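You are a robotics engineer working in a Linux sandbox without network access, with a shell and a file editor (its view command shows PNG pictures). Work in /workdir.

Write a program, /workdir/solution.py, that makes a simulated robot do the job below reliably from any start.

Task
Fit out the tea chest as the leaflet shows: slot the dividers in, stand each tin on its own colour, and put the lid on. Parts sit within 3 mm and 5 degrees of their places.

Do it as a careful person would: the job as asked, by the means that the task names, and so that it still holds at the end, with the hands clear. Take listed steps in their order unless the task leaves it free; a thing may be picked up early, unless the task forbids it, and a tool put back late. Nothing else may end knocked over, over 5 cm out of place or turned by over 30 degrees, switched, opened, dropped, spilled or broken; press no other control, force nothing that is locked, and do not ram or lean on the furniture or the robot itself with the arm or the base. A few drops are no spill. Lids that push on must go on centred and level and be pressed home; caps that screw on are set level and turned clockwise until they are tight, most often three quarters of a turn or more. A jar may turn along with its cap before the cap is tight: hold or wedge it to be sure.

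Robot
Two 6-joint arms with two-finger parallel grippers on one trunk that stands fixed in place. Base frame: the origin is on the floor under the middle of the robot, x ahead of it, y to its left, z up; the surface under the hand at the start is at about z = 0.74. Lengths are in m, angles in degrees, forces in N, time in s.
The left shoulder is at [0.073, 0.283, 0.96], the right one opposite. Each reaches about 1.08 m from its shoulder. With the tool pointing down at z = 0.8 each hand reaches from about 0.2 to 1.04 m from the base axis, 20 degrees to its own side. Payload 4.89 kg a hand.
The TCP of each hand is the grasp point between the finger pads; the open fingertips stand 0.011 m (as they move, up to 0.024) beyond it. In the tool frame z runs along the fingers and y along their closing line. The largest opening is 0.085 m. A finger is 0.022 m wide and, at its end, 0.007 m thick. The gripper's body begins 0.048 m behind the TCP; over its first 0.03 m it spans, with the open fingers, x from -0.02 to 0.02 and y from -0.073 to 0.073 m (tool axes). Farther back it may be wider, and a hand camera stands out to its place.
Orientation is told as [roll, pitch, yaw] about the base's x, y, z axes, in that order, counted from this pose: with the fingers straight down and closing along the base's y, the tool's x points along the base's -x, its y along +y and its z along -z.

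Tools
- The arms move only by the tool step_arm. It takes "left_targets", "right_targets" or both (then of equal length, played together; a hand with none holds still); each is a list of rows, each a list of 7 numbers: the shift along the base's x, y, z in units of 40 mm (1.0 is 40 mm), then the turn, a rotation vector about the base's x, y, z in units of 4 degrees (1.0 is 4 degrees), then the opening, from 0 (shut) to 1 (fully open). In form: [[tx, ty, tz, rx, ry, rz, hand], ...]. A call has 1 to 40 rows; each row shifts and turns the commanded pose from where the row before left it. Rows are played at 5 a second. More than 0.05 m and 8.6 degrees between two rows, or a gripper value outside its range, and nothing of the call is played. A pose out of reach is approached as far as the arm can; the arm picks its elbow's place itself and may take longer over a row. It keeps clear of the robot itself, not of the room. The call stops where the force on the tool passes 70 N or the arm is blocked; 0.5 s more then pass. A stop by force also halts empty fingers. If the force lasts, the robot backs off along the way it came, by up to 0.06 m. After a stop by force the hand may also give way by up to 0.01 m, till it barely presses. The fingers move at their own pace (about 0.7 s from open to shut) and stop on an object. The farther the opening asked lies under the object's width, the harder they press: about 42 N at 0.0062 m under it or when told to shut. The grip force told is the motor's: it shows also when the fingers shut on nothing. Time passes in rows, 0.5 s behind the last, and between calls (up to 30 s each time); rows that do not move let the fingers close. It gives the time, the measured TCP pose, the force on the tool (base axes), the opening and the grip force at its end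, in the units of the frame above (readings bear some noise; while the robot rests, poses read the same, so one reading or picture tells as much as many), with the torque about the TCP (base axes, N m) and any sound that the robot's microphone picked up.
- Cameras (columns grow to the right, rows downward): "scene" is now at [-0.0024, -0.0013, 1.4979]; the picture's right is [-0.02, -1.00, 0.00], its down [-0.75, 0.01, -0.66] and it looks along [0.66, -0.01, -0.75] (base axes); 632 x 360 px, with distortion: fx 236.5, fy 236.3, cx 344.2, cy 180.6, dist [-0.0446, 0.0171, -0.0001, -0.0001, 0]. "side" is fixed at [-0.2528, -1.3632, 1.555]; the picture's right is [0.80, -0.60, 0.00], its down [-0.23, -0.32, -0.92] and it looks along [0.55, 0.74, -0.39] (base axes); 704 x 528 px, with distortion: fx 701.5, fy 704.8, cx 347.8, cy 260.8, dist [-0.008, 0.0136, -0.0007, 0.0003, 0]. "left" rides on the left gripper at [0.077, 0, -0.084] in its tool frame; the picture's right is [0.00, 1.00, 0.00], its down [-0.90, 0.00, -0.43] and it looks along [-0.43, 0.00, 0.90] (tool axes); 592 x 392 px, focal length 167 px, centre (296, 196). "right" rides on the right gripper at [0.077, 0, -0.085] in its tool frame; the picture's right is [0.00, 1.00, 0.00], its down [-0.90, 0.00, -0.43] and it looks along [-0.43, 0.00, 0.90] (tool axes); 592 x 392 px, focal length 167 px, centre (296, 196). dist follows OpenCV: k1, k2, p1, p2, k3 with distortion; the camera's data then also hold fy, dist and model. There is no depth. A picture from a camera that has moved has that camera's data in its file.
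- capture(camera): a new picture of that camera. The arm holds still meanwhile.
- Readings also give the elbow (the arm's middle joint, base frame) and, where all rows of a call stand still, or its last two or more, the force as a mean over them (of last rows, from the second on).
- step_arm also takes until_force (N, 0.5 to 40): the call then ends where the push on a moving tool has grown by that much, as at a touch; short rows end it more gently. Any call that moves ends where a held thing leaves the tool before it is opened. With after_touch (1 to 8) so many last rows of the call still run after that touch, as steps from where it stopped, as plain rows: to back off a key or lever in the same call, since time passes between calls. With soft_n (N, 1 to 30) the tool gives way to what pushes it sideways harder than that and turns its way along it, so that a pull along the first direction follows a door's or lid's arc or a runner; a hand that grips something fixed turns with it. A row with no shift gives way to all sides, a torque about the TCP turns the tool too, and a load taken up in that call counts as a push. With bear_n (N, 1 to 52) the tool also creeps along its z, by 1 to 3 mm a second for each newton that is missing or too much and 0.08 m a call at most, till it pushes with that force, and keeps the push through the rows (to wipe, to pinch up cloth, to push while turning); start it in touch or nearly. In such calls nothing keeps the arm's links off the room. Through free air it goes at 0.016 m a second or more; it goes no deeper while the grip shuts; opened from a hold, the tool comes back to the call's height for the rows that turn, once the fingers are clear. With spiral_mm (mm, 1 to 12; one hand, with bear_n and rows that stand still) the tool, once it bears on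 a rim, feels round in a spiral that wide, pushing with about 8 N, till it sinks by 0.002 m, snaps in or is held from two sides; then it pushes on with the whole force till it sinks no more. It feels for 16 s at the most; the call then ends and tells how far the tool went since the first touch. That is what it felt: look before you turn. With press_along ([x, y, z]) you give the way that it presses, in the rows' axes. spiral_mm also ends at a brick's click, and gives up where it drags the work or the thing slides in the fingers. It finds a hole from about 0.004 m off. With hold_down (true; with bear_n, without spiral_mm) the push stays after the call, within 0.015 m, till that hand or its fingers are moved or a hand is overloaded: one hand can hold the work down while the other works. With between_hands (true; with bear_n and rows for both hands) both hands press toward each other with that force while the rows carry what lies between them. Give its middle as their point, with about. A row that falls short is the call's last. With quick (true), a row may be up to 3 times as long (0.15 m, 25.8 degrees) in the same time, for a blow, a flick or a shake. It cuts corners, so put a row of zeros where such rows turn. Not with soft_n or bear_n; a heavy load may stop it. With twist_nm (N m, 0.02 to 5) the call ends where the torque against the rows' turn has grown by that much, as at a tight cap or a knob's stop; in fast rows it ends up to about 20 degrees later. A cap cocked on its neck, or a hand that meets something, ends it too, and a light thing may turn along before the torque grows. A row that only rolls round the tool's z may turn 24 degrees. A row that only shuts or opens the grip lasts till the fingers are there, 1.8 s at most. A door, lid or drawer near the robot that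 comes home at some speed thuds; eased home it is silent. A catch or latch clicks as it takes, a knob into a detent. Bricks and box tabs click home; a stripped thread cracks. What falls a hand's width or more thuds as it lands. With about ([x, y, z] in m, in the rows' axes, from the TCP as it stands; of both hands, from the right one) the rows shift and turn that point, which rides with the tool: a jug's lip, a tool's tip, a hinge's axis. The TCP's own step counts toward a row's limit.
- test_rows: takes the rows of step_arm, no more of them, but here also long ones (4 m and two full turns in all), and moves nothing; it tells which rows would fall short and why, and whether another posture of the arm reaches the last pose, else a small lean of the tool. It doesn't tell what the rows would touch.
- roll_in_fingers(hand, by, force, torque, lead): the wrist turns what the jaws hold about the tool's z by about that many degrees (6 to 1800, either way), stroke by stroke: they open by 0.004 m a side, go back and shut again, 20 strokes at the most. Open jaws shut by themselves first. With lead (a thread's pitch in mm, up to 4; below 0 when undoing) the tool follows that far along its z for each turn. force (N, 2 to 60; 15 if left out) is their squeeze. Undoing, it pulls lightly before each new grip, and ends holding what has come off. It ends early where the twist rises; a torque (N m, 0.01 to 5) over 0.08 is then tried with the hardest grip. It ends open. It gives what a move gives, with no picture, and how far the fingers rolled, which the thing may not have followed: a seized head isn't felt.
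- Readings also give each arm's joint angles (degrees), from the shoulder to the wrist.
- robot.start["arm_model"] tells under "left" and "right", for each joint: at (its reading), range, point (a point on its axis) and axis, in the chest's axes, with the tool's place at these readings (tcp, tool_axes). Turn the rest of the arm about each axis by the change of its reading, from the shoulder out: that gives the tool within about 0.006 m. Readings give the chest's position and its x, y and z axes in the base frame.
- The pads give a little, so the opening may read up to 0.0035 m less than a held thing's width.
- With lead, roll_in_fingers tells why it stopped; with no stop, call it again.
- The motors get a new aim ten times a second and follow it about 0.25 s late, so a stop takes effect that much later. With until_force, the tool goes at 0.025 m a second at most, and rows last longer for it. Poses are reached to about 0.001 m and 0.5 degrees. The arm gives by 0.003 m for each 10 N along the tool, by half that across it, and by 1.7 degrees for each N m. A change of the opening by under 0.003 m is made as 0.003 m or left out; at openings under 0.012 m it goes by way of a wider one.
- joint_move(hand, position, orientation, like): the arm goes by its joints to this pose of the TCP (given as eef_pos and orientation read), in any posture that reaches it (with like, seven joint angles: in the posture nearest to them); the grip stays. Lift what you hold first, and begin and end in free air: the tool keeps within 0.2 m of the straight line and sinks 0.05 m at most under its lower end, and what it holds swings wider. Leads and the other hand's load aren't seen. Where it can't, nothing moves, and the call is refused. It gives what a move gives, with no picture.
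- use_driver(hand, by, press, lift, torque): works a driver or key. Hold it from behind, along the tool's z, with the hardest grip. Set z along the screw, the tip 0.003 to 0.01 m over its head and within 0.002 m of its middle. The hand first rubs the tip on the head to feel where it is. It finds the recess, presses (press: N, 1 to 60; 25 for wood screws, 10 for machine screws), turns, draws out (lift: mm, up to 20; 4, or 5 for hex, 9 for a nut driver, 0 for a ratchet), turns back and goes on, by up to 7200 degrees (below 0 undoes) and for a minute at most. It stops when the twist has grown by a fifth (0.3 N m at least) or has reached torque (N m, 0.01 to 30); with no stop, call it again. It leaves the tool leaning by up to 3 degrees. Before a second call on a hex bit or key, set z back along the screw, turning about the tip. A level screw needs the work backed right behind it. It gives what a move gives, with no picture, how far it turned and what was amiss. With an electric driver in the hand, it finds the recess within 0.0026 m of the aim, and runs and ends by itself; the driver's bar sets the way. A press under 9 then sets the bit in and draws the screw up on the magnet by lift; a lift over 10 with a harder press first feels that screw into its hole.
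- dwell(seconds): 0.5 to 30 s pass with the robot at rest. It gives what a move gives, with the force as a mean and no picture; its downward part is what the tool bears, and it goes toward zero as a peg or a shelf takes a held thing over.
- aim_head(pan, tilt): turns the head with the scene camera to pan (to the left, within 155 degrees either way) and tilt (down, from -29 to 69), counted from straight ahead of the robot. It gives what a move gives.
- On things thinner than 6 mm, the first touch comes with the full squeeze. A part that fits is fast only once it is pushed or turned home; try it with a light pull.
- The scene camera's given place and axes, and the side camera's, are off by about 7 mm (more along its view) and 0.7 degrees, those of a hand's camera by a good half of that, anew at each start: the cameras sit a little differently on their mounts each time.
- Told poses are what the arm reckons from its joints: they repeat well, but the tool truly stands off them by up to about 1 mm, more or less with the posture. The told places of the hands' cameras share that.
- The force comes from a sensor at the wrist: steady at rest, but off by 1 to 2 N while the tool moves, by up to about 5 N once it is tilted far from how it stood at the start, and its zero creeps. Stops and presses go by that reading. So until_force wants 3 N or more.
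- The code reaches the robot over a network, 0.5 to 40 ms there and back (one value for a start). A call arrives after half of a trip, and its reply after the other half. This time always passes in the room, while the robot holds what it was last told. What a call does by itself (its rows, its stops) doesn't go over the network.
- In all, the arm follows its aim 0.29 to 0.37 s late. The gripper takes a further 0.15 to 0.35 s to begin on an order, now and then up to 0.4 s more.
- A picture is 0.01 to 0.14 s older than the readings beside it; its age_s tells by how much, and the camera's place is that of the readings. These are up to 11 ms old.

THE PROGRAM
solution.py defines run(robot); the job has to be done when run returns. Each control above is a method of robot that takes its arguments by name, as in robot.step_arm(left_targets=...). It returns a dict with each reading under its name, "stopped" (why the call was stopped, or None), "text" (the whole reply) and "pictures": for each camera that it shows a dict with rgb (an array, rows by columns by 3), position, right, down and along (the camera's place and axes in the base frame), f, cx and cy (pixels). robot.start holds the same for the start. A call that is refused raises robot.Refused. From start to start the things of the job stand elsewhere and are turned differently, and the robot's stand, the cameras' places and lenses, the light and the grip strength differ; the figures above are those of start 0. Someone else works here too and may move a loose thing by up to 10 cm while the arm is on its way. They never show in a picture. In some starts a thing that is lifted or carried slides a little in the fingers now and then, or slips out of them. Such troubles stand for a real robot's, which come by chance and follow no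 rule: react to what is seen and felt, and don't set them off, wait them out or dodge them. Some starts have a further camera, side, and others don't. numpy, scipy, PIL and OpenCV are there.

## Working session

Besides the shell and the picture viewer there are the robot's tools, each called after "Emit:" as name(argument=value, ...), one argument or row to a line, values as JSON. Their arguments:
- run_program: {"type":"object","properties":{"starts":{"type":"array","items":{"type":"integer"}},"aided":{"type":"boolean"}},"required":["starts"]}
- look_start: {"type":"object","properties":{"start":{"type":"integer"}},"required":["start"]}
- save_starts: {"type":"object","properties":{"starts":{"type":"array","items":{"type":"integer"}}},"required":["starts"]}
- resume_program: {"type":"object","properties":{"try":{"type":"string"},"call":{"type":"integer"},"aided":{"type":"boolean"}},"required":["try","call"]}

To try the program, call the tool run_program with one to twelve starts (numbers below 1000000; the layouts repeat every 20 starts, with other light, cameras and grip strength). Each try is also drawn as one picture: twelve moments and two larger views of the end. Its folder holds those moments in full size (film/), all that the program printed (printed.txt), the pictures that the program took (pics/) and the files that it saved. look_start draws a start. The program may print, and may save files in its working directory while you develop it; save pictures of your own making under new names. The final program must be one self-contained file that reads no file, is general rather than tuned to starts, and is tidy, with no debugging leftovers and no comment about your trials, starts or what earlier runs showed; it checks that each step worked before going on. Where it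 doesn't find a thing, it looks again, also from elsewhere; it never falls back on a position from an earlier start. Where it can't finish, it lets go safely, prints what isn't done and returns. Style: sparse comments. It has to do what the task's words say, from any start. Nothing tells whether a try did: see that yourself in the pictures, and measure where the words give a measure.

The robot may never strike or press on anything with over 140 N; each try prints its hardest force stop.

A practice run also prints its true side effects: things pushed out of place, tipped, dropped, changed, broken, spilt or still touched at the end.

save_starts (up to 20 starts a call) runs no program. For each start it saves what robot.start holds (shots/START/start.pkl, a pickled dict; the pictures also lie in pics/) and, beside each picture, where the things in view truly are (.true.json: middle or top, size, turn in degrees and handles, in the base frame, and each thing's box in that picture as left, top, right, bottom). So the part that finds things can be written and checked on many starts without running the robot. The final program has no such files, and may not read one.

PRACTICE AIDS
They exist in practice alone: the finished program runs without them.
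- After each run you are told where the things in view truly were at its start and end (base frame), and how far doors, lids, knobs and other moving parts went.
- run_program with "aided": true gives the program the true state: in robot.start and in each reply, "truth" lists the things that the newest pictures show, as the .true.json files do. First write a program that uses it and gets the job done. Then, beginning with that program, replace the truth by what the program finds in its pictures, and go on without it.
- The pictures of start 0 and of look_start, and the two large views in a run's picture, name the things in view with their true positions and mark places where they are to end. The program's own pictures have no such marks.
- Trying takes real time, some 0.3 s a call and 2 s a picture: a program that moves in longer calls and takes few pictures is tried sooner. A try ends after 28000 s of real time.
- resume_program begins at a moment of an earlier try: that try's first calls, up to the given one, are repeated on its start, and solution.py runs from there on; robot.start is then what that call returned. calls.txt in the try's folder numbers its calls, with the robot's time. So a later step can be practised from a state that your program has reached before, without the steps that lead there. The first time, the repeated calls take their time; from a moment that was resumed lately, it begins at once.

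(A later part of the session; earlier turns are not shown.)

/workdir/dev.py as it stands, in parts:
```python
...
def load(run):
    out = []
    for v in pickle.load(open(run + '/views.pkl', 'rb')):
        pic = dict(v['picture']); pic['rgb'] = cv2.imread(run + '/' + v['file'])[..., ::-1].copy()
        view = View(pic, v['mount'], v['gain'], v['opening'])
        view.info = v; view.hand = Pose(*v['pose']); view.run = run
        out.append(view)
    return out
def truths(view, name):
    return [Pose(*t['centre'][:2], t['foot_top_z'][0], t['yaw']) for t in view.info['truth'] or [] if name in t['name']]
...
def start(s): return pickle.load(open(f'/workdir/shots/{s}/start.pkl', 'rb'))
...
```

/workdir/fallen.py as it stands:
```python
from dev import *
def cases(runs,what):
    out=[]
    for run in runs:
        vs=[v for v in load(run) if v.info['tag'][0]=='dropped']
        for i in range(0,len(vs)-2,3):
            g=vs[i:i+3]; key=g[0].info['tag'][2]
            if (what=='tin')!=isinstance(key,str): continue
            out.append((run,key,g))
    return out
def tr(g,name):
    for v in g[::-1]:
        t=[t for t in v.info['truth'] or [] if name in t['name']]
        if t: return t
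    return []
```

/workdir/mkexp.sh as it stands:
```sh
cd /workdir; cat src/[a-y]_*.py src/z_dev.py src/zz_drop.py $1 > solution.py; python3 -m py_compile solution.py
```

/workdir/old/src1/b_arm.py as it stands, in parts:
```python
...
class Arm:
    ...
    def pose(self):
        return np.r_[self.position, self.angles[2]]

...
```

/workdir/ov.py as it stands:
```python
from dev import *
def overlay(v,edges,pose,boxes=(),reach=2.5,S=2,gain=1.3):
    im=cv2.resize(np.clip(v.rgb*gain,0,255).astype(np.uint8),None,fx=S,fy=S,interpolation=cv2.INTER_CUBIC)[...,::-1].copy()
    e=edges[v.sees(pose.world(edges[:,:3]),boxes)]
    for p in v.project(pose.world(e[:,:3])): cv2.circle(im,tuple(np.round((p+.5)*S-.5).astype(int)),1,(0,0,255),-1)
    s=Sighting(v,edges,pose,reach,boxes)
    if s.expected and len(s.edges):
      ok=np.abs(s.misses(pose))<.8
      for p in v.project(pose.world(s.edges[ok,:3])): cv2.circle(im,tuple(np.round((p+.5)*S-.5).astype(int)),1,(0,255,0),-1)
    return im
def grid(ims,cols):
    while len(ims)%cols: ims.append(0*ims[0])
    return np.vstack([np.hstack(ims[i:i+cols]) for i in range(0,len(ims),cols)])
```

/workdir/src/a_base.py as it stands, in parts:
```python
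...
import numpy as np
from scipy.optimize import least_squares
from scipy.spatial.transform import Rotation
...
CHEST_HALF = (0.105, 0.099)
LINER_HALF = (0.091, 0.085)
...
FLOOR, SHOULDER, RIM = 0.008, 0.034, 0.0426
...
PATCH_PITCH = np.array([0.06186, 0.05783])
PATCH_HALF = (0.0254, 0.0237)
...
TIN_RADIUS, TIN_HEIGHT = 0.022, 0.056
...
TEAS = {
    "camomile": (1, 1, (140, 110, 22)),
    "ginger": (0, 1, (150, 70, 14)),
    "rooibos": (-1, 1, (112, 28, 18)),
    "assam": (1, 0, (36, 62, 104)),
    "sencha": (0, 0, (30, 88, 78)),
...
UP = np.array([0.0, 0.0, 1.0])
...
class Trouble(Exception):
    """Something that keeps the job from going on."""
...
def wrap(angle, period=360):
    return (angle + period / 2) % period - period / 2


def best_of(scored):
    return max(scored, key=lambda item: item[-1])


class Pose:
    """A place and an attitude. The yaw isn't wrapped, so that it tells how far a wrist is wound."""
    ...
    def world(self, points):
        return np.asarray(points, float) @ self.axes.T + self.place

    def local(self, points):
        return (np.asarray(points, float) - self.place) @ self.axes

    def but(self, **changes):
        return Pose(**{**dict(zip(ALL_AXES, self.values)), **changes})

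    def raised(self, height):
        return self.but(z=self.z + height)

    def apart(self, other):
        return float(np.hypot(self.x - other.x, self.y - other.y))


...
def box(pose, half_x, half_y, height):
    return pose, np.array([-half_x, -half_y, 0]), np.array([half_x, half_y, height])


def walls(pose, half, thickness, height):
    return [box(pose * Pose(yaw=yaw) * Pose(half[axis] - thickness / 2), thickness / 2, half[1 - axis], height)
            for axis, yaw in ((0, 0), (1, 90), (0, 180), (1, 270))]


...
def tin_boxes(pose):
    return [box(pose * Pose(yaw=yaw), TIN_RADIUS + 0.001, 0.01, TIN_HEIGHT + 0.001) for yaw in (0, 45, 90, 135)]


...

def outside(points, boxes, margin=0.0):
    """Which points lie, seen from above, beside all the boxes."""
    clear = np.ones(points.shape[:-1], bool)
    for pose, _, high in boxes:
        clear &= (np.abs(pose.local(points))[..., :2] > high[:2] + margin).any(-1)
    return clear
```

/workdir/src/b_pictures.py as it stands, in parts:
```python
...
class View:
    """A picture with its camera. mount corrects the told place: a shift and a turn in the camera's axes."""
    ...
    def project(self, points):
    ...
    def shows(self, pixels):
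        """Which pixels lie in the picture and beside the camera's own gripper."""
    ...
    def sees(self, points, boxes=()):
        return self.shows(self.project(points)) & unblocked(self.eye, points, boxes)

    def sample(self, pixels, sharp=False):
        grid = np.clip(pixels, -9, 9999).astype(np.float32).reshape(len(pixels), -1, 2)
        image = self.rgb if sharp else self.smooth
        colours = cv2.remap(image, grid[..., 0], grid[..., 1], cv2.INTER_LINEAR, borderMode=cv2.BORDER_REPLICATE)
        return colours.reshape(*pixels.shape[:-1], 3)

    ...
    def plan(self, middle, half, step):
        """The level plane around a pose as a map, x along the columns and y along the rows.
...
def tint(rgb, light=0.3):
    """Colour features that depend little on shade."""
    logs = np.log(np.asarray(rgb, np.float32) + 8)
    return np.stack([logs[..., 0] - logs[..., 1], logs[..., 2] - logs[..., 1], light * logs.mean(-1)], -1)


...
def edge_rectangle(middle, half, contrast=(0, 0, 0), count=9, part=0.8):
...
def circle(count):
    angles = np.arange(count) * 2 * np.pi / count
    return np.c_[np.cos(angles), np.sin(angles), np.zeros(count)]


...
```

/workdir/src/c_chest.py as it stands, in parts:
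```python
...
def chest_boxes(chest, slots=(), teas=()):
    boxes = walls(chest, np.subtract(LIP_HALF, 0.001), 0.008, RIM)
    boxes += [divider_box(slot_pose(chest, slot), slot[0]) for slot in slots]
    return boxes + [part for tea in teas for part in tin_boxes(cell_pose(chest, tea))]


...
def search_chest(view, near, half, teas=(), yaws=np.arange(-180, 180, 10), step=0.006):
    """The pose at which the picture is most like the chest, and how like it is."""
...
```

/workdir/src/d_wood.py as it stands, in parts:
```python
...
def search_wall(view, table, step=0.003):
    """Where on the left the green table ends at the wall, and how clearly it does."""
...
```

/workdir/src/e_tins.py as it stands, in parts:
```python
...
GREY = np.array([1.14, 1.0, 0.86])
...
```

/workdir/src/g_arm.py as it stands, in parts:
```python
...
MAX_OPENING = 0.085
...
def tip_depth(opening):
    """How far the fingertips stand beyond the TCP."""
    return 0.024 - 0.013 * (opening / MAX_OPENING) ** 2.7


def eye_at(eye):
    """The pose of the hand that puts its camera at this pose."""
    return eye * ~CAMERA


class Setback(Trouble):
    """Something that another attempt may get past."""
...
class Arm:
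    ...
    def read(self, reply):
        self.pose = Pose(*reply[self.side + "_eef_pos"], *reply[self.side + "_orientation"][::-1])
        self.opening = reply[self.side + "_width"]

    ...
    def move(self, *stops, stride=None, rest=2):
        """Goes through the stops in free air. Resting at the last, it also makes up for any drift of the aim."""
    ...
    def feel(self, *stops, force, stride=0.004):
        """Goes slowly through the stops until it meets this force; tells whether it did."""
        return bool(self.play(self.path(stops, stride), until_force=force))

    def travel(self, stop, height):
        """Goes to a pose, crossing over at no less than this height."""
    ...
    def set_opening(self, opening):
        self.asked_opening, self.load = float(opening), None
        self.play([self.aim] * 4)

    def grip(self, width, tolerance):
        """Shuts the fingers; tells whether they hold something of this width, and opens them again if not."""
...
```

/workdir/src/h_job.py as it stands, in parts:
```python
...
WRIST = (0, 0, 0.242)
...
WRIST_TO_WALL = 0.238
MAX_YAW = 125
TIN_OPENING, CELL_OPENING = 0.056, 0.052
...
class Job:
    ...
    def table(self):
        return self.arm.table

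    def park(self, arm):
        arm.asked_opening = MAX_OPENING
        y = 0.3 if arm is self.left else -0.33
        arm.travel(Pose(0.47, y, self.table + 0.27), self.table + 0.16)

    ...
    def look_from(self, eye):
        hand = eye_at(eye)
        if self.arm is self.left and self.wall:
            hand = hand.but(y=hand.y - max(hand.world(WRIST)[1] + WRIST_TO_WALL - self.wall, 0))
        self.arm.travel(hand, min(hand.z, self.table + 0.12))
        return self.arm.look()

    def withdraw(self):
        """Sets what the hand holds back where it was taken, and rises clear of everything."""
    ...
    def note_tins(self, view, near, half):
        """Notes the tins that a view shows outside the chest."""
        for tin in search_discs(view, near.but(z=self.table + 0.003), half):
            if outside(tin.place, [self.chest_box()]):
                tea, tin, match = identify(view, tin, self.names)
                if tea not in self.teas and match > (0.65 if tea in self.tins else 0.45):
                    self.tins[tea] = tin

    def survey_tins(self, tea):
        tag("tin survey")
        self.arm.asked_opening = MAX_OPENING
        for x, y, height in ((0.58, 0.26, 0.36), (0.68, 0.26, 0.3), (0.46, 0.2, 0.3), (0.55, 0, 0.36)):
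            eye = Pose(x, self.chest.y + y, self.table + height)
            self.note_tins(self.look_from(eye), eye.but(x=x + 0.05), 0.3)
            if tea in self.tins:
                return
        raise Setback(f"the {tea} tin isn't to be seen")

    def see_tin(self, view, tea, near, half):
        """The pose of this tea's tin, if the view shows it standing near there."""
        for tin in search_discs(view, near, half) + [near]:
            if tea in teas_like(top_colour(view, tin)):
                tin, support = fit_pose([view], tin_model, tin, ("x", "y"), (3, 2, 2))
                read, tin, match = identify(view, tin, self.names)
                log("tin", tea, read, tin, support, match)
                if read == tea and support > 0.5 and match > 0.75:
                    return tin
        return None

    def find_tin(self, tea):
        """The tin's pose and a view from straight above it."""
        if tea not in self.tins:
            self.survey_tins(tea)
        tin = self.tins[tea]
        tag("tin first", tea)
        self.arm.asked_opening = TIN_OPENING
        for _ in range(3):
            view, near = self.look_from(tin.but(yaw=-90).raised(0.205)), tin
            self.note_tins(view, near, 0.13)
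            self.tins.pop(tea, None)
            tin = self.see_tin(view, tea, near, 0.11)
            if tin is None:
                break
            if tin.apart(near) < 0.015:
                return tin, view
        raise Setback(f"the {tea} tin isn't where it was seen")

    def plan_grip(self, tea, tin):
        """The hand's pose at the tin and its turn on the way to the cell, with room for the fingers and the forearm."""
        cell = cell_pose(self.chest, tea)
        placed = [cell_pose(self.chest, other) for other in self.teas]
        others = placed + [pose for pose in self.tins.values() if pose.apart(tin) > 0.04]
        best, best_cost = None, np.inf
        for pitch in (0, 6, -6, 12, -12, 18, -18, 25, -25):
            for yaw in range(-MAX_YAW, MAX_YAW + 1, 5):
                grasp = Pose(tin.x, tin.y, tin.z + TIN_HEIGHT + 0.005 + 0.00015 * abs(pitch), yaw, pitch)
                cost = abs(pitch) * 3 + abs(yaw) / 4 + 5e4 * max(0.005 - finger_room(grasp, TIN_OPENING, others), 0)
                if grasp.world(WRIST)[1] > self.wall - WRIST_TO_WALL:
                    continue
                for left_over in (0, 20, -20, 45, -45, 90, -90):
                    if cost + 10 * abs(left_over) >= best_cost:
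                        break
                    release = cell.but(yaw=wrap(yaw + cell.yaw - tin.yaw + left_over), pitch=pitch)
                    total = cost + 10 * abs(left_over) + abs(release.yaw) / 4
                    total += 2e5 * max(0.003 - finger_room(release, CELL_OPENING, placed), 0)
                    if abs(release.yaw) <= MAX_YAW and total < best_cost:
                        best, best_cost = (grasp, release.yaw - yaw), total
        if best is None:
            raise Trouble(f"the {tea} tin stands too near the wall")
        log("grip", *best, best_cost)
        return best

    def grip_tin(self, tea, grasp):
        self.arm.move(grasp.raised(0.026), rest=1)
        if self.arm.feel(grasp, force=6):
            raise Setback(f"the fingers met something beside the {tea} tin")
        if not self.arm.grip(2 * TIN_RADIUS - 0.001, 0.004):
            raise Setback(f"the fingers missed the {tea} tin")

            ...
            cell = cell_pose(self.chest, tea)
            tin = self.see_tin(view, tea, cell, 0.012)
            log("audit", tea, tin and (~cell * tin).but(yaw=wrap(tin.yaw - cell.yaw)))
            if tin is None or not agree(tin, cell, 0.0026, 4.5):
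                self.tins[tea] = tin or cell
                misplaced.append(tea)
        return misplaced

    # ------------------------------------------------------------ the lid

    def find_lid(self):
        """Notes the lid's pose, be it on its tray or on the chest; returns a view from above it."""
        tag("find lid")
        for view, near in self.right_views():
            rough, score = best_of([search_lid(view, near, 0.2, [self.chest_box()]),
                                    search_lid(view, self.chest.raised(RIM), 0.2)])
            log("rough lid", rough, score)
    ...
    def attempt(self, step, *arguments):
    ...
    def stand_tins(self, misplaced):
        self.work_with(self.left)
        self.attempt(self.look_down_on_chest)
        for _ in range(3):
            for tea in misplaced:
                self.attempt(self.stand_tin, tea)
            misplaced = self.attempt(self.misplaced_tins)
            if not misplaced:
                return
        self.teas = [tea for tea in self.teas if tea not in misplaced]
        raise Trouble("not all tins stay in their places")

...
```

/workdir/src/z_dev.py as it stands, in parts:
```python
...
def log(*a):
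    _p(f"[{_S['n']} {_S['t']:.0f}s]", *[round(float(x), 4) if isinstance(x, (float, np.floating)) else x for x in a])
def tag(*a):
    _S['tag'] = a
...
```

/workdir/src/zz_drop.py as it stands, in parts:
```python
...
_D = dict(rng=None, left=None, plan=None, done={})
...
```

View /workdir/v/a.png

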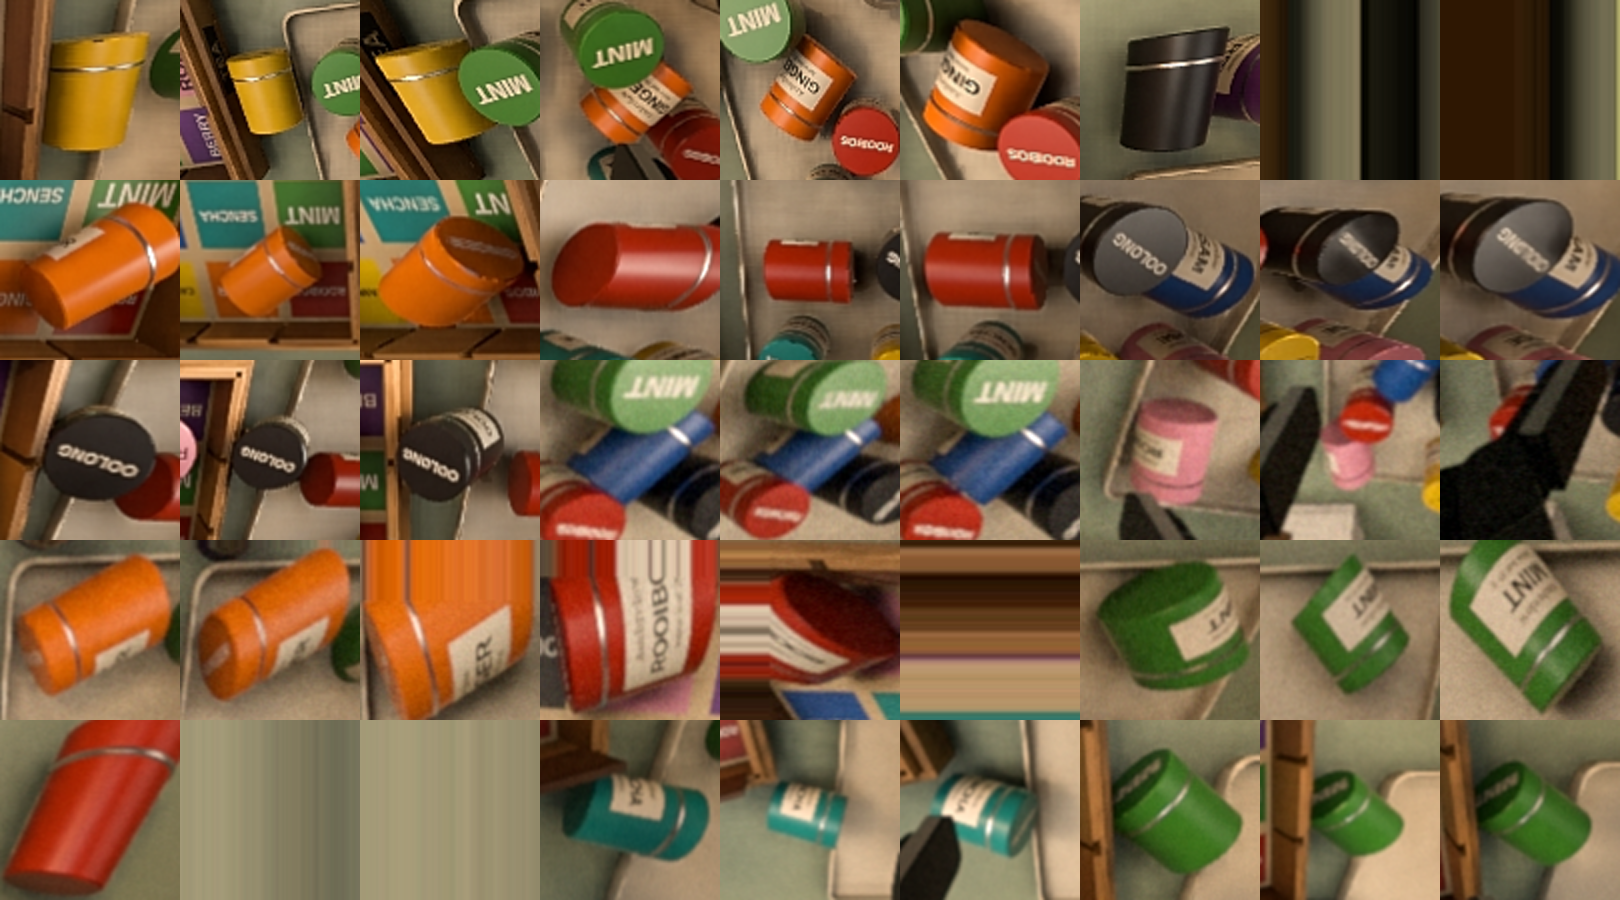

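```bash
cd /workdir; cat > src/f_fallen.py <<'E'
# ---------------------------------------------------------------- tins that have fallen
# Here a tin's pose is that of its centre, with z toward its top.

# The hue of each tin's paint, its spread, and the least saturation.
PAINTS = {"camomile": (47, 10, 0.5), "ginger": (25, 8, 0.72), "rooibos": (8, 12, 0.55), "assam": (220, 20, 0.25),
          "sencha": (170, 30, 0.3), "mint": (105, 32, 0.35), "rose": (345, 25, 0.2), "berry": (300, 36, 0.22)}
BAND = 0.016


def outline(view, points):
    """The mask of the picture that the convex hull of the points covers."""
    mask = np.zeros(view.rgb.shape[:2], np.uint8)
    hull = cv2.convexHull(np.int32(np.clip(view.project(points), -2000, 2000) * 16))
    return cv2.fillConvexPoly(mask, hull, 1, shift=4)


def paint(view, tea, chest):
    """For each pixel: 1 for this tea's paint, a little under 0 for anything else, 0 where that can't be told."""
    hue, saturation, value = cv2.split(cv2.cvtColor(view.smooth / np.float32(GREY), cv2.COLOR_RGB2HSV))
    if tea == "oolong":
        painted = (value < 48) & (saturation * value < 11)
    else:
        usual, spread, least = PAINTS[tea]
        painted = (np.abs(wrap(hue - usual)) < spread) & (saturation > least) & (saturation * value > 9)
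        painted &= (tea != "rose") | (saturation < 0.55) & (value > 55)
    patch = edge_rectangle(np.r_[PATCH_PITCH * TEAS[tea][:2], FLOOR], np.add(PATCH_HALF, 0.002), part=1)[:, :3]
    told = view.shows(np.indices(hue.shape)[::-1].transpose(1, 2, 0)) & ~outline(view, chest.world(patch))
    return np.float32(np.where(painted, 1, -0.3) * told)


def search_paint(view, tea, chest, near, half, step=0.004):
    """Where around a pose a blot of this paint and of a tin's size shows best, and how well."""
    pixels = np.float32(view.project(points := view.plan(near, half, step)[0]))
    painted = cv2.remap(np.maximum(paint(view, tea, chest), 0), pixels[..., 0], pixels[..., 1], cv2.INTER_LINEAR)
    score = cv2.GaussianBlur(painted, (0, 0), 0.016 / step) - cv2.GaussianBlur(painted, (0, 0), 0.045 / step)
    at = np.unravel_index(score.argmax(), score.shape)
    return Pose(*points[at]), float(score[at])


def fit_fallen(views, tea, chest, near):
    """The tin's pose at which its outline takes in its paint best, and how well."""
    rims = np.vstack([TIN_RADIUS * circle(16) + end * UP * TIN_HEIGHT / 2 for end in (-1, 1)])
    maps = [paint(view, tea, chest) for view in views]
    areas = [outline(view, near.world(rims)).sum() + 1 for view in views]

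    def tin_at(values):
        return Pose(*near.place + values[:3], values[3], 0, values[4])

    def loss(values):
        points = tin_at(values).world(rims)
        return -np.mean([cv2.sumElems(painted * outline(view, points))[0] / area
                         for view, painted, area in zip(views, maps, areas)])

    bounds = [(-0.035, 0.035), (-0.035, 0.035), (-0.006, 0.055), (-110, 110), (-110, 110)]
    best = differential_evolution(loss, bounds, popsize=10, maxiter=60, tol=0.002, seed=0, polish=False)
    return tin_at(best.x), -best.fun


def band_shows(views, tin):
    """How clearly a metal band runs round the tin where it would if this end were its top."""
    heights, around = BAND + np.arange(-0.007, 0.0071, 0.0005), circle(48)
    points = tin.world(TIN_RADIUS * around[:, None] + heights[:, None] * UP)
    lines = []
    for view in views:
        toward = view.eye - points[:, 0]
        facing = ((around @ tin.axes.T) * toward).sum(1) > 0.5 * np.linalg.norm(toward, axis=1)
        colours = tint(view.sample(view.project(points), sharp=True))[facing & view.sees(points[:, 0])]
        before, on, after = colours[:, :-10], colours[:, 5:-5], colours[:, 10:]
        contrast = np.linalg.norm(on - (before + after) / 2, axis=-1) - np.linalg.norm(before - after, axis=-1)
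        lines.append(np.maximum(contrast, 0).sum(0).max())
    return sum(lines)


E
sed -i 's/from scipy.optimize import least_squares/from scipy.optimize import differential_evolution, least_squares/' src/a_base.py
cat > t26.py <<'E'
from fallen import *
from ov import grid
import time
ims=[]
rims = np.vstack([TIN_RADIUS * circle(32) + end * UP * TIN_HEIGHT / 2 for end in (-1, 1)])
for run,key,g in cases(sorted(glob.glob('runs/017_*')),'tin'):
    t=tr(g,key)
    if not t or t[0]['tilt']<8: continue
    t=t[0]; c=np.array(t['centre'])
    ch=tr(g,'tea chest')[0]; chest=Pose(*ch['centre'][:2],.74,ch['yaw'])
    near,sc=best_of([search_paint(v,key,chest,Pose(v.eye[0]+.05,v.eye[1],.764),.3) for v in g])
    t0=time.time()
    gg=[v for v in g if v.sees(c[None])[0]]
    tin,s=fit_fallen(gg,key,chest,near)
    b=band_shows(gg,tin),band_shows(gg,tin*Pose(roll=180))
    if b[1]>b[0]: tin=tin*Pose(roll=180)
    print(run[-6:],key,t['tilt'],t['yaw'],'blob',((near.place-c)*1000).round(),round(sc,2),'fit',((tin.place-c)*1000).round(),'tilt %.0f'%np.degrees(np.arccos(tin.axes[2,2])),round(s,2),np.round(b,1),len(gg),'%.1fs'%(time.time()-t0))
    for v in g:
        u,w=v.project(c)
        im=np.clip(v.rgb*1.3,0,255).astype(np.uint8); p=paint(v,key,chest)
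        im[p<=0]=im[p<=0]*.6
        im=cv2.resize(cv2.getRectSubPix(im,(90,90),(float(u),float(w)))[...,::-1],(180,180),interpolation=cv2.INTER_CUBIC)
        for k,q in enumerate(v.project(tin.world(rims))): cv2.circle(im,tuple(np.int32(np.clip((q-(u,w))*2+90,-999,999))),1,(255,255,255) if k>=32 else (255,255,0),-1)
        ims.append(im)
cv2.imwrite('v/a.png',grid(ims,9))
E
time python3 t26.py
```

```text
start0 camomile 90 -83.0 blob [ 6. -0.  2.] 0.6 fit [ 1. -1.  0.] tilt 88 0.8 [ 0.8 16.7] 3 1.2s
start0 ginger 90 -127.0 blob [ -21. -309.   -2.] 0.48 fit [ -22. -274.   15.] tilt 71 0.39 [0.5 0.3] 3 1.5s
start0 oolong 90 -83.0 blob [11. -1.  2.] 0.53 fit [ 2.  0. -3.] tilt 90 0.71 [5.  0.1] 1 1.0s
start1 ginger 90 -146.0 blob [   1. -212.   -6.] 0.46 fit [ -20. -223.  -11.] tilt 77 0.22 [1.  0.4] 3 1.6s
start1 rooibos 90 178.0 blob [ 4. -3. -2.] 0.54 fit [0. 2. 1.] tilt 91 0.75 [12.   0.5] 3 2.0s
start1 assam 90 -23.0 blob [14. 30. -2.] 0.33 fit [12. 32. -8.] tilt 51 0.14 [0. 0.] 3 1.9s
start1 oolong 34 -103.0 blob [ 11.  15. -12.] 0.47 fit [ 7.  4. -2.] tilt 39 0.54 [0. 0.] 3 1.9s
start2 assam 90 -123.0 blob [12.  7. -2.] 0.55 fit [ 9. 13. -5.] tilt 30 0.51 [0.1 0.1] 3 1.6s
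start2 rose 90 -85.0 blob [19.  6. -2.] 0.51 fit [ 3.  4. -3.] tilt 131 0.46 [0.2 1.8] 2 1.3s
start3 ginger 90 -155.0 blob [-5. -2. -2.] 0.41 fit [-2. -0. -6.] tilt 98 0.5 [11.1  1.1] 3 1.5s
start3 rooibos 90 -164.0 blob [-3. 27. -5.] 0.42 fit [-2. -1. -3.] tilt 92 0.43 [7.8 0.4] 2 1.0s
start3 mint 90 -44.0 blob [ -8. -11.  -2.] 0.53 fit [ 0.  0. -2.] tilt 92 0.46 [9.9 1. ] 3 1.2s
start5 rooibos 90 -104.0 blob [ 2. -1.  2.] 0.6 fit [ 1.  1. -4.] tilt 84 0.77 [10.1  0.3] 1 1.0s
start5 sencha 73 -59.0 blob [17. 27. -4.] 0.41 fit [ 1. -5.  4.] tilt 31 0.5 [0.2 0.1] 2 1.0s
start5 mint 90 -33.0 blob [8. 6. 3.] 0.55 fit [ 4.  2. -3.] tilt 81 0.73 [1.3 0.2] 3 2.0s
real	0m28.372s
user	0m27.812s
sys	0m0.696s
```

View /workdir/v/a.png

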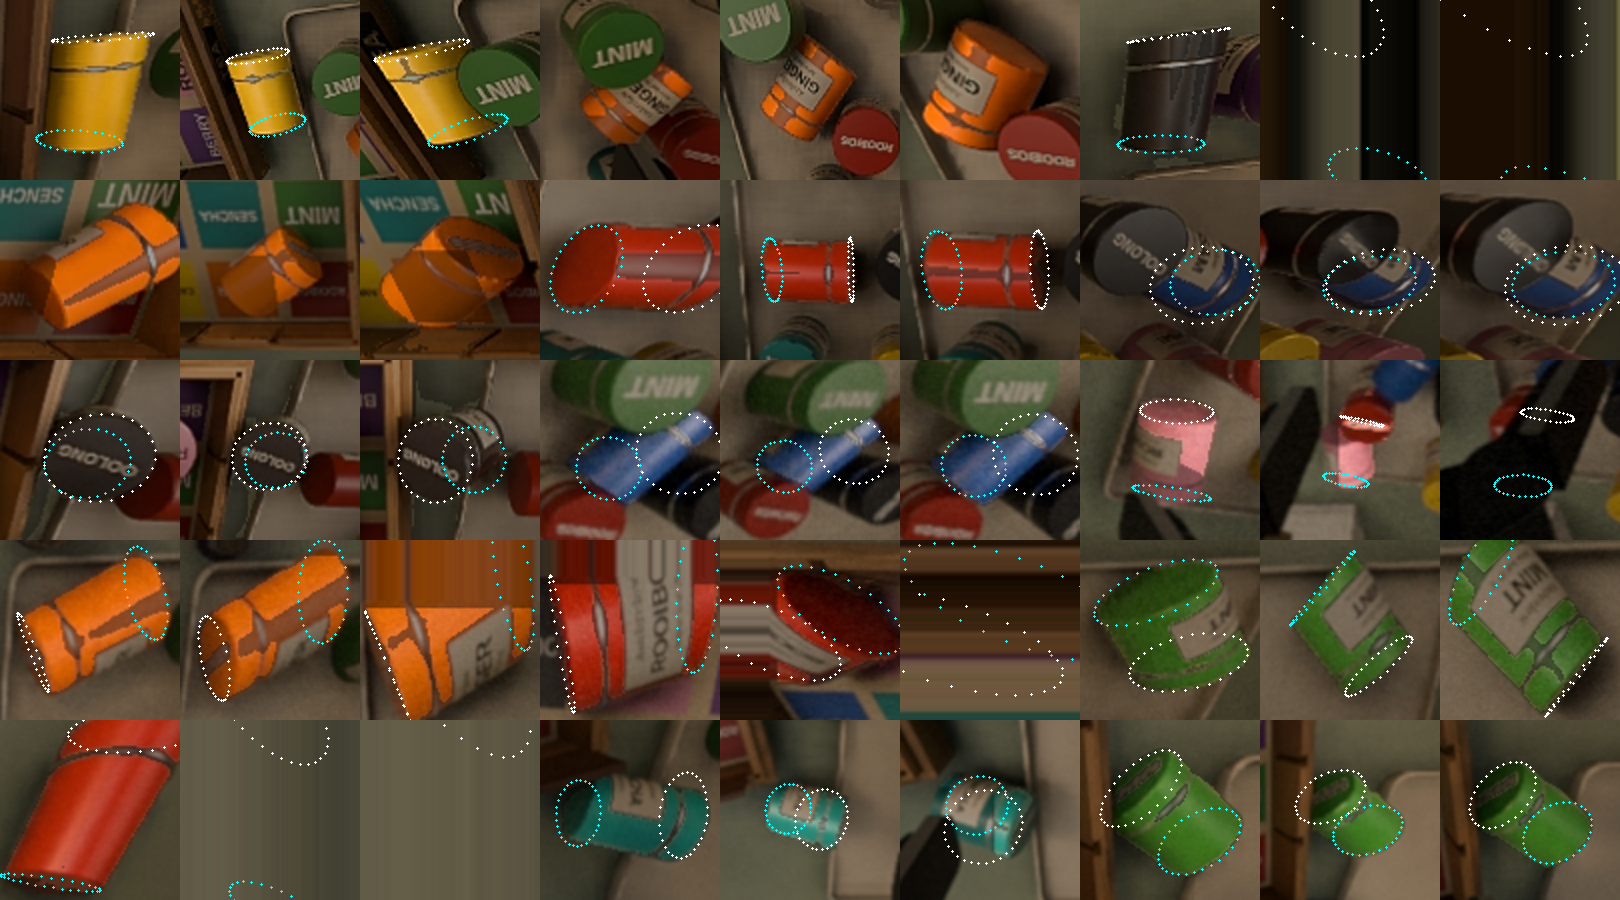

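```bash
cd /workdir; cat > t27.py <<'E'
from fallen import *
# colour statistics: tin paint vs. rest
rims = np.vstack([(TIN_RADIUS-.002) * circle(16) + z*UP for z in (.002,.054)])
S={k:[] for k in TEAS}; BG=[]; CH=[]
for run in sorted(glob.glob('runs/01[678]_*')):
    vs=[v for v in load(run) if v.info['tag'][0] in('tin survey',)][:1]
    for v in vs:
        hsv=cv2.cvtColor(v.smooth/np.float32(GREY),cv2.COLOR_RGB2HSV)
        T=[(k,truths(v,k+' tin')) for k in TEAS]; T=[(k,p[0]) for k,p in T if p]
        M={k:outline(v,p.world(rims))>0 for k,p in T}
        tot=sum(m.astype(int) for m in M.values()); sh=v.shows(np.indices(hsv.shape[:2])[::-1].transpose(1,2,0))
        for k,m in M.items(): S[k].append(hsv[m&(tot==1)&sh])
        c=truths(v,'tea chest')[0]
        ch=outline(v,c.world(np.vstack([edge_rectangle(UP*z,CHEST_HALF,part=1)[:,:3] for z in(0,RIM)])))&~outline(v,c.world(edge_rectangle(UP*FLOOR,LINER_HALF,part=1)[:,:3]))
        CH.append(hsv[(ch>0)&sh&(tot==0)])
import matplotlib; matplotlib.use('Agg'); import matplotlib.pyplot as plt
f,ax=plt.subplots(3,4,figsize=(16,10)); ax=ax.ravel()
for a,(k,x) in zip(ax,list(S.items())+[('chest',CH)]):
    x=np.vstack(x); x=x[np.random.permutation(len(x))[:4000]]
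    h0=PAINTS.get(k,(30,))[0]
    a.scatter(x[:,2],x[:,1],c=wrap(x[:,0]-h0),s=3,cmap='jet',vmin=-40,vmax=40); a.set_title(k); a.set_xlim(0,230); a.set_ylim(0,1); a.grid()
plt.tight_layout(); plt.savefig('v/a.png',dpi=80)
E
python3 t27.py
```

```text
Traceback (most recent call last):
  File "/workdir/t27.py", line 16, in <module>
    import matplotlib; matplotlib.use('Agg'); import matplotlib.pyplot as plt
    ^^^^^^^^^^^^^^^^^
ModuleNotFoundError: No module named 'matplotlib'
```

View /workdir/v/a.png

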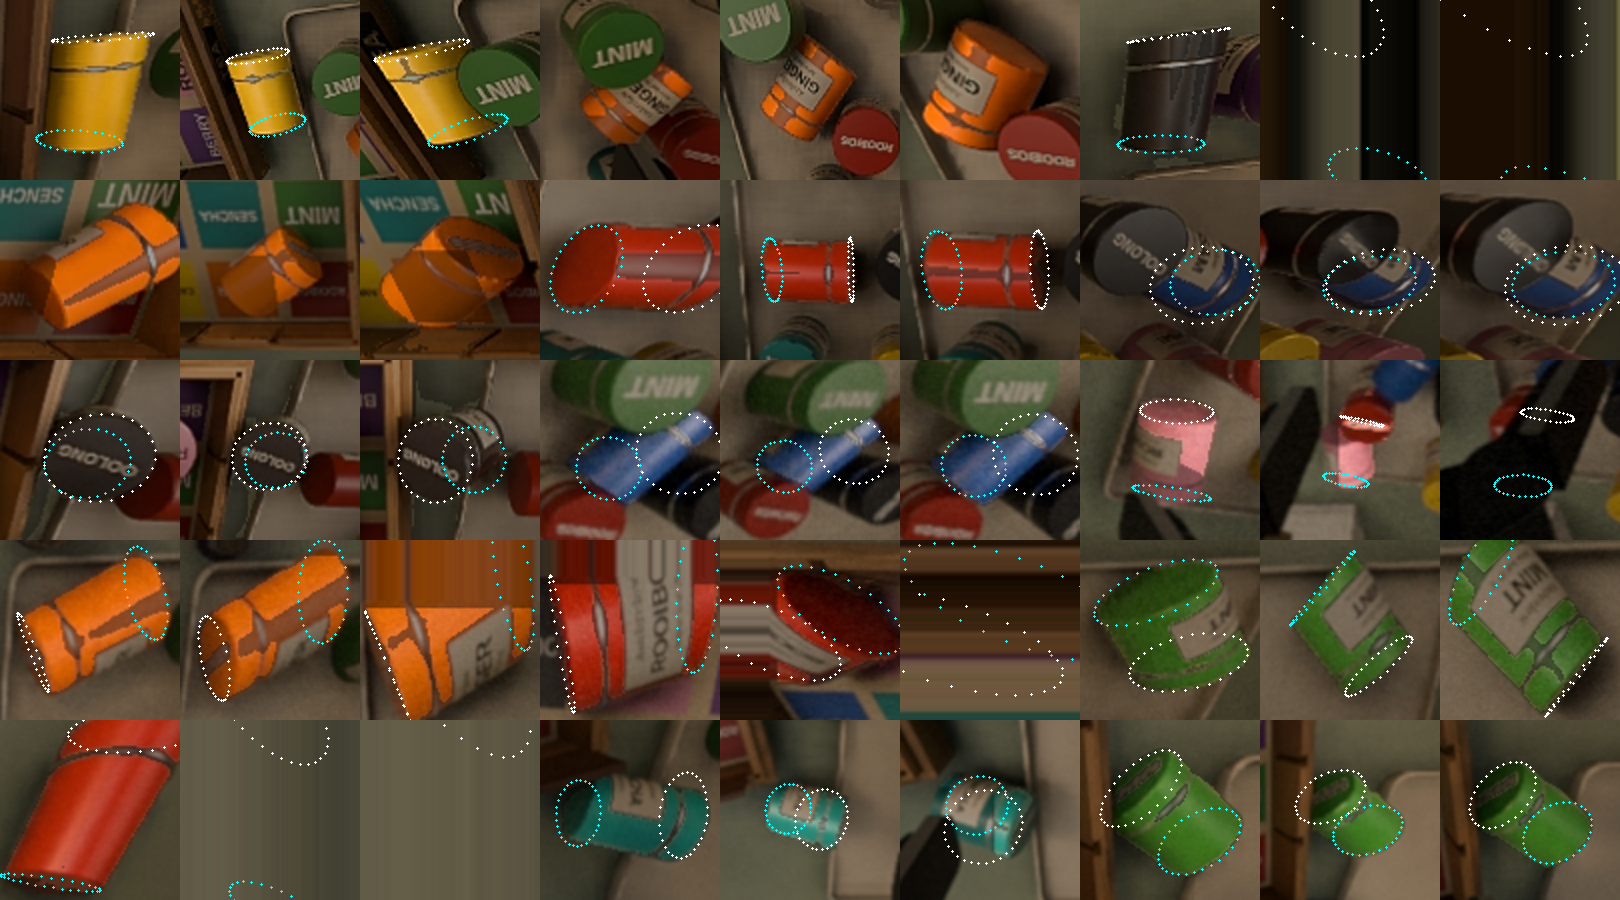

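```bash
cd /workdir; python3 - <<'E'
s=open('t27.py').read()
s=s[:s.index('import matplotlib')]+'''
from ov import grid
ims=[]
for k,x in list(S.items())+[('chest',CH)]:
    x=np.vstack(x); x=x[np.random.permutation(len(x))[:6000]]
    h0=PAINTS.get(k,(27,))[0]; im=np.full((250,280,3),255,np.uint8)
    for g in range(0,250,50): im[:,int(g*1.2)]=200
    for g in range(0,250,50): im[g]=200
    col=cv2.applyColorMap(np.uint8(np.clip(wrap(x[:,0]-h0)/40*128+128,0,255))[:,None],cv2.COLORMAP_JET)[:,0]
    for (h,s_,v),c in zip(x,col): cv2.circle(im,(int(v*1.2),int(249-s_*249)),1,c.tolist(),-1)
    cv2.putText(im,k,(170,240),0,.6,(0,0,0),1); im[:,-1]=0; im[-1]=0; ims.append(im)
cv2.imwrite('v/a.png',grid(ims,5))
'''
open('t27.py','w').write(s)
E
python3 t27.py && echo ok
```

```text
ok
```

View /workdir/v/a.png

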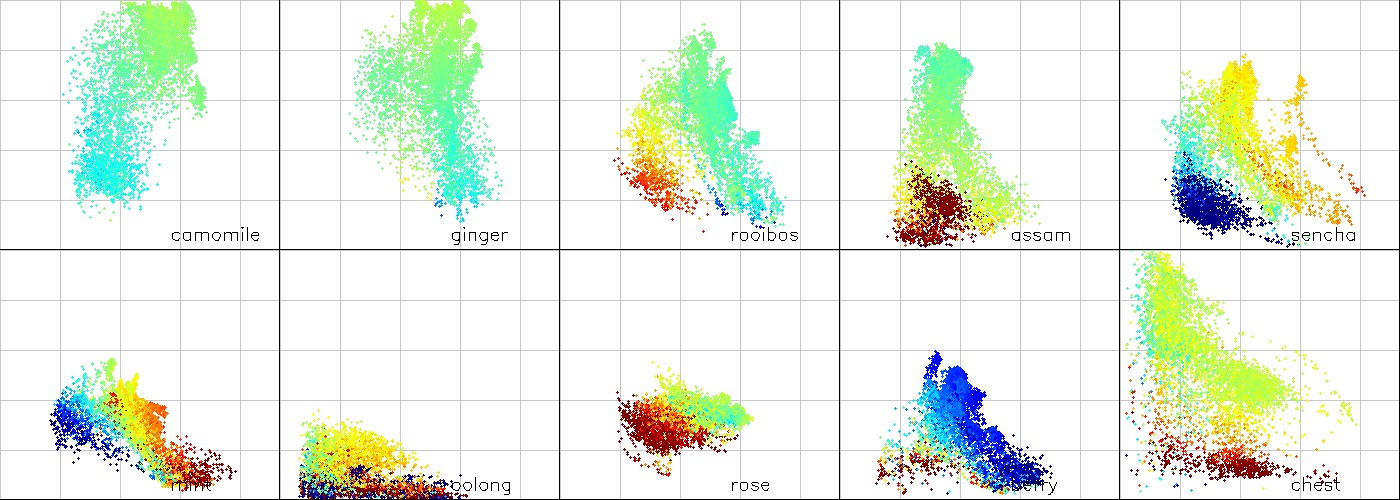

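```bash
cd /workdir; python3 - <<'E'
p='src/f_fallen.py'; s=open(p).read()
a=s.index('# The hue of each'); b=s.index('BAND =')
s=s[:a]+'''# The hue of each tin's paint and its spread, its least saturation and its least chroma.
PAINTS = {"camomile": (48, 11, 0.5, 40), "ginger": (25, 9, 0.6, 68), "rooibos": (7, 12, 0.5, 32),
          "assam": (220, 20, 0.25, 10), "sencha": (172, 28, 0.27, 10), "mint": (108, 32, 0.33, 12),
          "rose": (347, 27, 0.2, 16), "berry": (286, 32, 0.22, 8)}
'''+s[b:]
a=s.index('    if tea == "oolong":'); b=s.index('def search_paint')
s=s[:a]+'''    chroma = saturation * value
    paints = {name: (np.abs(wrap(hue - usual)) < spread) & (saturation > least) & (chroma > faintest)
              for name, (usual, spread, least, faintest) in PAINTS.items()}
    paints["rose"] &= (saturation < 0.5) & (value > 55)
    paints["oolong"] = (value < 48) & (chroma < 9) & (saturation < 0.35)
    patch = edge_rectangle(np.r_[PATCH_PITCH * TEAS[tea][:2], FLOOR], np.add(PATCH_HALF, 0.002), part=1)[:, :3]
    told = view.shows(np.indices(hue.shape)[::-1].transpose(1, 2, 0)) & ~outline(view, chest.world(patch))
    return np.float32(np.where(paints[tea], 1, np.where(sum(paints.values()), -0.05, -0.3)) * told)


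'''+s[b:]
s=s.rstrip()+'''


def search_room(view, table, step=0.004):
    """The place in front of the things that has the most bare table around it."""
    points, rgb, valid = view.plan(Pose(0.38, 0.12, table), 0.2, step)
    colours = tint(cv2.GaussianBlur(rgb, (0, 0), 1.5), 0.12)
    bare = valid & (np.linalg.norm(colours - np.median(colours[valid & (points[..., 0] > 0.3)], 0), axis=-1) < 0.09)
    room = cv2.distanceTransform(np.uint8(bare), cv2.DIST_L2, 5) * step
    score = np.minimum(room, 0.08) - 0.15 * np.linalg.norm(points[..., :2] - (0.38, 0.12), axis=-1)
    at = np.unravel_index(score.argmax(), score.shape)
    return Pose(*points[at]), float(room[at])


'''
open(p,'w').write(s)

p='src/a_base.py'; s=open(p).read()
s=s.replace('''def outside(points, boxes, margin=0.0):''','''def clearance(points, boxes):
    """The least gap between the points and the boxes, below zero if one lies within."""
    return min(np.maximum(low - pose.local(points), pose.local(points) - high).max(-1).min() for pose, low, high in boxes)


def outside(points, boxes, margin=0.0):''')
open(p,'w').write(s)

p='src/g_arm.py'; s=open(p).read()
s=s.replace('''def eye_at(eye):''','''def hand_points(opening):
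    """Points on the lower faces of fingers, linkage, body and camera."""
    half, tip = opening / 2, -tip_depth(opening)
    faces = [((-0.011, 0.011), (half, half + 0.007), tip), ((-0.011, 0.011), (half, half + 0.013), tip + 0.009),
             ((-0.013, 0.013), (half, half + 0.022), 0.022), ((-0.02, 0.02), (0, 0.073), 0.048),
             ((-0.04, 0.04), (0, 0.045), 0.09), ((-0.105, -0.05), (0, 0.04), 0.065)]
    return np.array([(x, side * y, z) for xs, ys, z in faces for side in (-1, 1)
                     for x in np.linspace(*xs, 4) for y in np.linspace(*ys, 4)])


def eye_at(eye):''')
open(p,'w').write(s)

p='src/h_job.py'; s=open(p).read()
a=s.index('    def survey_tins'); b=s.index('    def see_tin')
s=s[:a]+'''    def survey_tins(self, tea):
        """Looks about till the tin shows upright; returns the views."""
        tag("tin survey")
        self.arm.asked_opening, views = MAX_OPENING, []
        for x, y, height in ((0.58, 0.26, 0.36), (0.68, 0.26, 0.3), (0.55, 0, 0.36), (0.42, 0.2, 0.32)):
            eye = Pose(x, self.chest.y + y, self.table + height)
            views.append(self.look_from(eye))
            self.note_tins(views[-1], eye.but(x=x + 0.05), 0.3)
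            if tea in self.tins:
                break
        return views

'''+s[b:]
a=s.index('    def find_tin'); b=s.index('    def plan_grip')
s=s[:a]+'''    def look_at_tin(self, tea):
        """The tin's pose and a view from straight above it, if it stands near where it was noted."""
        tag("tin first", tea)
        self.arm.asked_opening, tin = TIN_OPENING, self.tins.get(tea)
        for _ in range(3):
            if tin is None:
                break
            view, near = self.look_from(tin.but(yaw=-90).raised(0.205)), tin
            self.note_tins(view, near, 0.13)
            self.tins.pop(tea, None)
            tin = self.see_tin(view, tea, near, 0.11)
            if tin and tin.apart(near) < 0.015:
                return tin, view
        return None

    def find_tin(self, tea):
        found = self.look_at_tin(tea)
        if not found:
            views = self.survey_tins(tea)
            found = self.look_at_tin(tea)
        if not found:
            self.raise_tin(tea, views)
            found = self.look_at_tin(tea)
        if not found:
            raise Setback(f"the {tea} tin isn't to be seen standing")
        return found

'''+s[b:]
a=s.index('    # ------------------------------------------------------------ the lid')
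s=s[:a]+'''    # ------------------------------------------------------------ a tin that has fallen

    def measure_fallen(self, tea, near):
        """The tin's pose, from views all round a place."""
        tag("fallen", tea)
        self.arm.asked_opening = MAX_OPENING
        views = [self.look_from(Pose(min(near.x + dx, 0.76), near.y + dy, self.table + 0.21, yaw))
                 for dx, dy, yaw in ((-0.06, -0.06, 0), (0.02, -0.09, 0), (0.08, 0.04, -90), (0, 0, -90), (-0.08, 0.05, -90))]
        self.note_tins(views[3], near, 0.13)
        self.tins.pop(tea, None)
        tin, score = fit_fallen(views, tea, self.chest, near)
        ends = [(end, band_shows(views, end)) for end in (tin, tin * Pose(roll=180))]
        log("NOTE fallen", tin, score, ends[0][1], ends[1][1])
        if score < 0.3:
            raise Setback(f"the {tea} tin isn't to be seen")
        return best_of(ends)[0]

    def fallen_grips(self, tin, lean):
        """Ways to take the tin by its sides or its ends: the hand's pose, the width and the room for the hand."""
        boxes = [box(Pose(0.6, 0, self.table - 0.1), 1, 1, 0.1), *walls(self.chest, CHEST_HALF, 0.014, RIM)]
        boxes += chest_boxes(self.chest, self.slots, self.teas) + [part for other in self.tins.values() for part in tin_boxes(other)]
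        boxes = [part for part in boxes if part[2][0] > 0.5 or part[0].apart(tin) < 0.2]
        ways = [(Pose(z=shift, yaw=spin) * Pose(pitch=slope) * Pose(z=0.012 + 0.011 * abs(np.cos(np.radians(slope))) ** 3), 2 * TIN_RADIUS)
                for shift in (0, -0.01, 0.01) for spin in range(0, 360, 10) for slope in range(-170, 181, 10)]
        ways += [(Pose(yaw=spin) * Pose(roll=roll) * Pose(yaw=turn) * Pose(z=0.018), TIN_HEIGHT)
                 for spin in range(0, 360, 10) for roll, turn in ((90, 0), (-90, 0))]
        for way, width in ways:
            hand = tin * way
            hand = hand.but(yaw=wrap(hand.yaw))
            if self.can_hold(hand, lean):
                yield hand, width, clearance(hand.world(hand_points(width + 0.014)), boxes)

    def can_hold(self, hand, lean):
        """Whether the wrist and the camera allow this pose; a steep lean has to be across the table."""
        across = abs(abs(hand.yaw) - 90) < 30
        return (abs(hand.yaw) <= MAX_YAW and abs(hand.roll) < 20 and hand.pitch > -43
                and abs(hand.pitch) < (lean if across else 26) and hand.world(WRIST)[1] < self.wall - WRIST_TO_WALL)

    def plan_turn(self, tin, room):
        """How to take the tin and set it down on bare table, as nearly upright as one grip allows."""
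        goals = [room * Pose(z=TIN_RADIUS if roll % 180 else TIN_HEIGHT / 2, roll=roll) * Pose(yaw=spin)
                 for roll in (0, 90, -90, 180) for spin in range(0, 360, 10)]
        plans = []
        grips = self.fallen_grips(tin, 53 if tin.apart(room) < 0.05 else 26)
        for hand, width, gap in sorted(grips, key=lambda grip: -min(grip[2], 0.008))[:200]:
            for goal in goals:
                release = goal * (~tin * hand)
                release = release.but(yaw=wrap(release.yaw))
                if self.can_hold(release, 53):
                    merit = 60 * goal.axes[2, 2] + 2e4 * min(gap, 0.005) + 1e3 * min(gap, 0.012) - 800 * np.linalg.norm((~hand * tin).place)
                    merit -= sum(0.004 * pose.pitch ** 2 + abs(pose.roll) + abs(pose.yaw + 90) / 30 for pose in (hand, release))
                    plans.append((hand, width, release, goal, gap, merit))
        if not plans or best_of(plans)[4] < -0.003:
            raise Trouble("there is no room for the fingers beside a fallen tin")
        log("NOTE turn", *best_of(plans))
        return best_of(plans)[:4]

    def raise_tin(self, tea, views):
        """Carries a tin that lies or leans somewhere to bare table, and turns it there till it stands."""
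        arm, level = self.arm, self.table + TIN_RADIUS
        near, score = best_of([search_paint(view, tea, self.chest, Pose(0.52, 0.18, level), 0.33) for view in views])
        log("NOTE blot", near, score)
        tag("room")
        room, free = search_room(self.look_from(Pose(0.34, 0.12, self.table + 0.3)), self.table)
        log("NOTE room", room, free)
        for _ in range(4):
            tin = self.measure_fallen(tea, near)
            if tin.apart(room) < 0.05 and tin.axes[2, 2] > 0.9:
                break
            hand, width, release, near = self.plan_turn(tin, room)
            arm.asked_opening = width + 0.014
            arm.travel(hand.raised(0.06), self.table + 0.15)
            if arm.feel(hand, force=7) and arm.pose.z - hand.z > 0.005:
                raise Setback(f"the fingers met something beside the {tea} tin")
            if not arm.grip(width - 0.001, 0.005):
                raise Setback(f"the fingers missed the {tea} tin")
            height = max(hand.z + 0.05, self.table + 0.13)
            arm.move(hand.but(z=height), release.but(z=height), release.raised(0.015))
            arm.feel(release.raised(-0.01), force=5, stride=0.003)
            arm.set_opening(width + 0.014)
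            arm.move(arm.aim.but(z=height), stride=0.015, rest=0)
            if near.axes[2, 2] > 0.9:
                break
        self.tins[tea] = room

'''+s[a:]
s=s.replace('''            for tea in misplaced:
                self.attempt(self.stand_tin, tea)
''','''            for tea in misplaced:
                try:
                    self.attempt(self.stand_tin, tea)
                except Trouble as trouble:
                    print(f"The {tea} tin has to wait: {trouble}.")
                    self.withdraw()
''')
open(p,'w').write(s)
E
cat > exp_topple.py <<'E'
SEED = 0
_D['plan'] = lambda key: False
def _exp(self):
    rng=_D['rng']
    self.chest = search_chest(View(self.robot.start["pictures"]["scene"]), Pose(0.62, 0, self.table), 0.3)[0]
    self.left.move(self.left.aim.but(y=min(self.left.aim.y, 0.3)), rest=0)
    self.park(self.right)
    self.attempt(self.calibrate)
    self.wall, clearness = search_wall(self.look_from(Pose(0.55, 0.3, self.table + 0.33)), self.table)
    arm=self.arm
    for tea in rng.permutation(list(TEAS))[:NT]:
        try:
            tin,_=self.find_tin(tea)
            grasp,_=self.plan_grip(tea,tin)
            arm.travel(grasp.raised(.032),self.table+.105); self.grip_tin(tea,grasp)
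            a=rng.uniform(0,6.28); r=rng.uniform(0,.04)
            up=grasp.raised(.07); to=up.but(x=up.x+r*np.cos(a),y=min(up.y+r*np.sin(a),up.y),pitch=rng.choice([-35,35]))
            if to.world(WRIST)[1]>self.wall-WRIST_TO_WALL: to=to.but(pitch=-to.pitch)
            arm.move(up,to); arm.set_opening(.07); self.withdraw(); arm.move(arm.aim.but(pitch=0))
            log('NOTE toppled',tea)
            self.attempt(self.stand_tin,tea)
            log('NOTE recovered',tea)
        except Trouble as e:
            log('SETBACK gave up',tea,e); self.withdraw()
Job.run = _exp
NT=4
E
sh mkexp.sh exp_topple.py; grep -n "def look_from" -A8 src/h_job.py
```

```text
56:    def look_from(self, eye):
57-        hand = eye_at(eye)
58-        if self.arm is self.left and self.wall:
59-            hand = hand.but(y=hand.y - max(hand.world(WRIST)[1] + WRIST_TO_WALL - self.wall, 0))
60-        self.arm.travel(hand, min(hand.z, self.table + 0.12))
61-        return self.arm.look()
62-
63-    def withdraw(self):
64-        """Sets what the hand holds back where it was taken, and rises clear of everything."""
```

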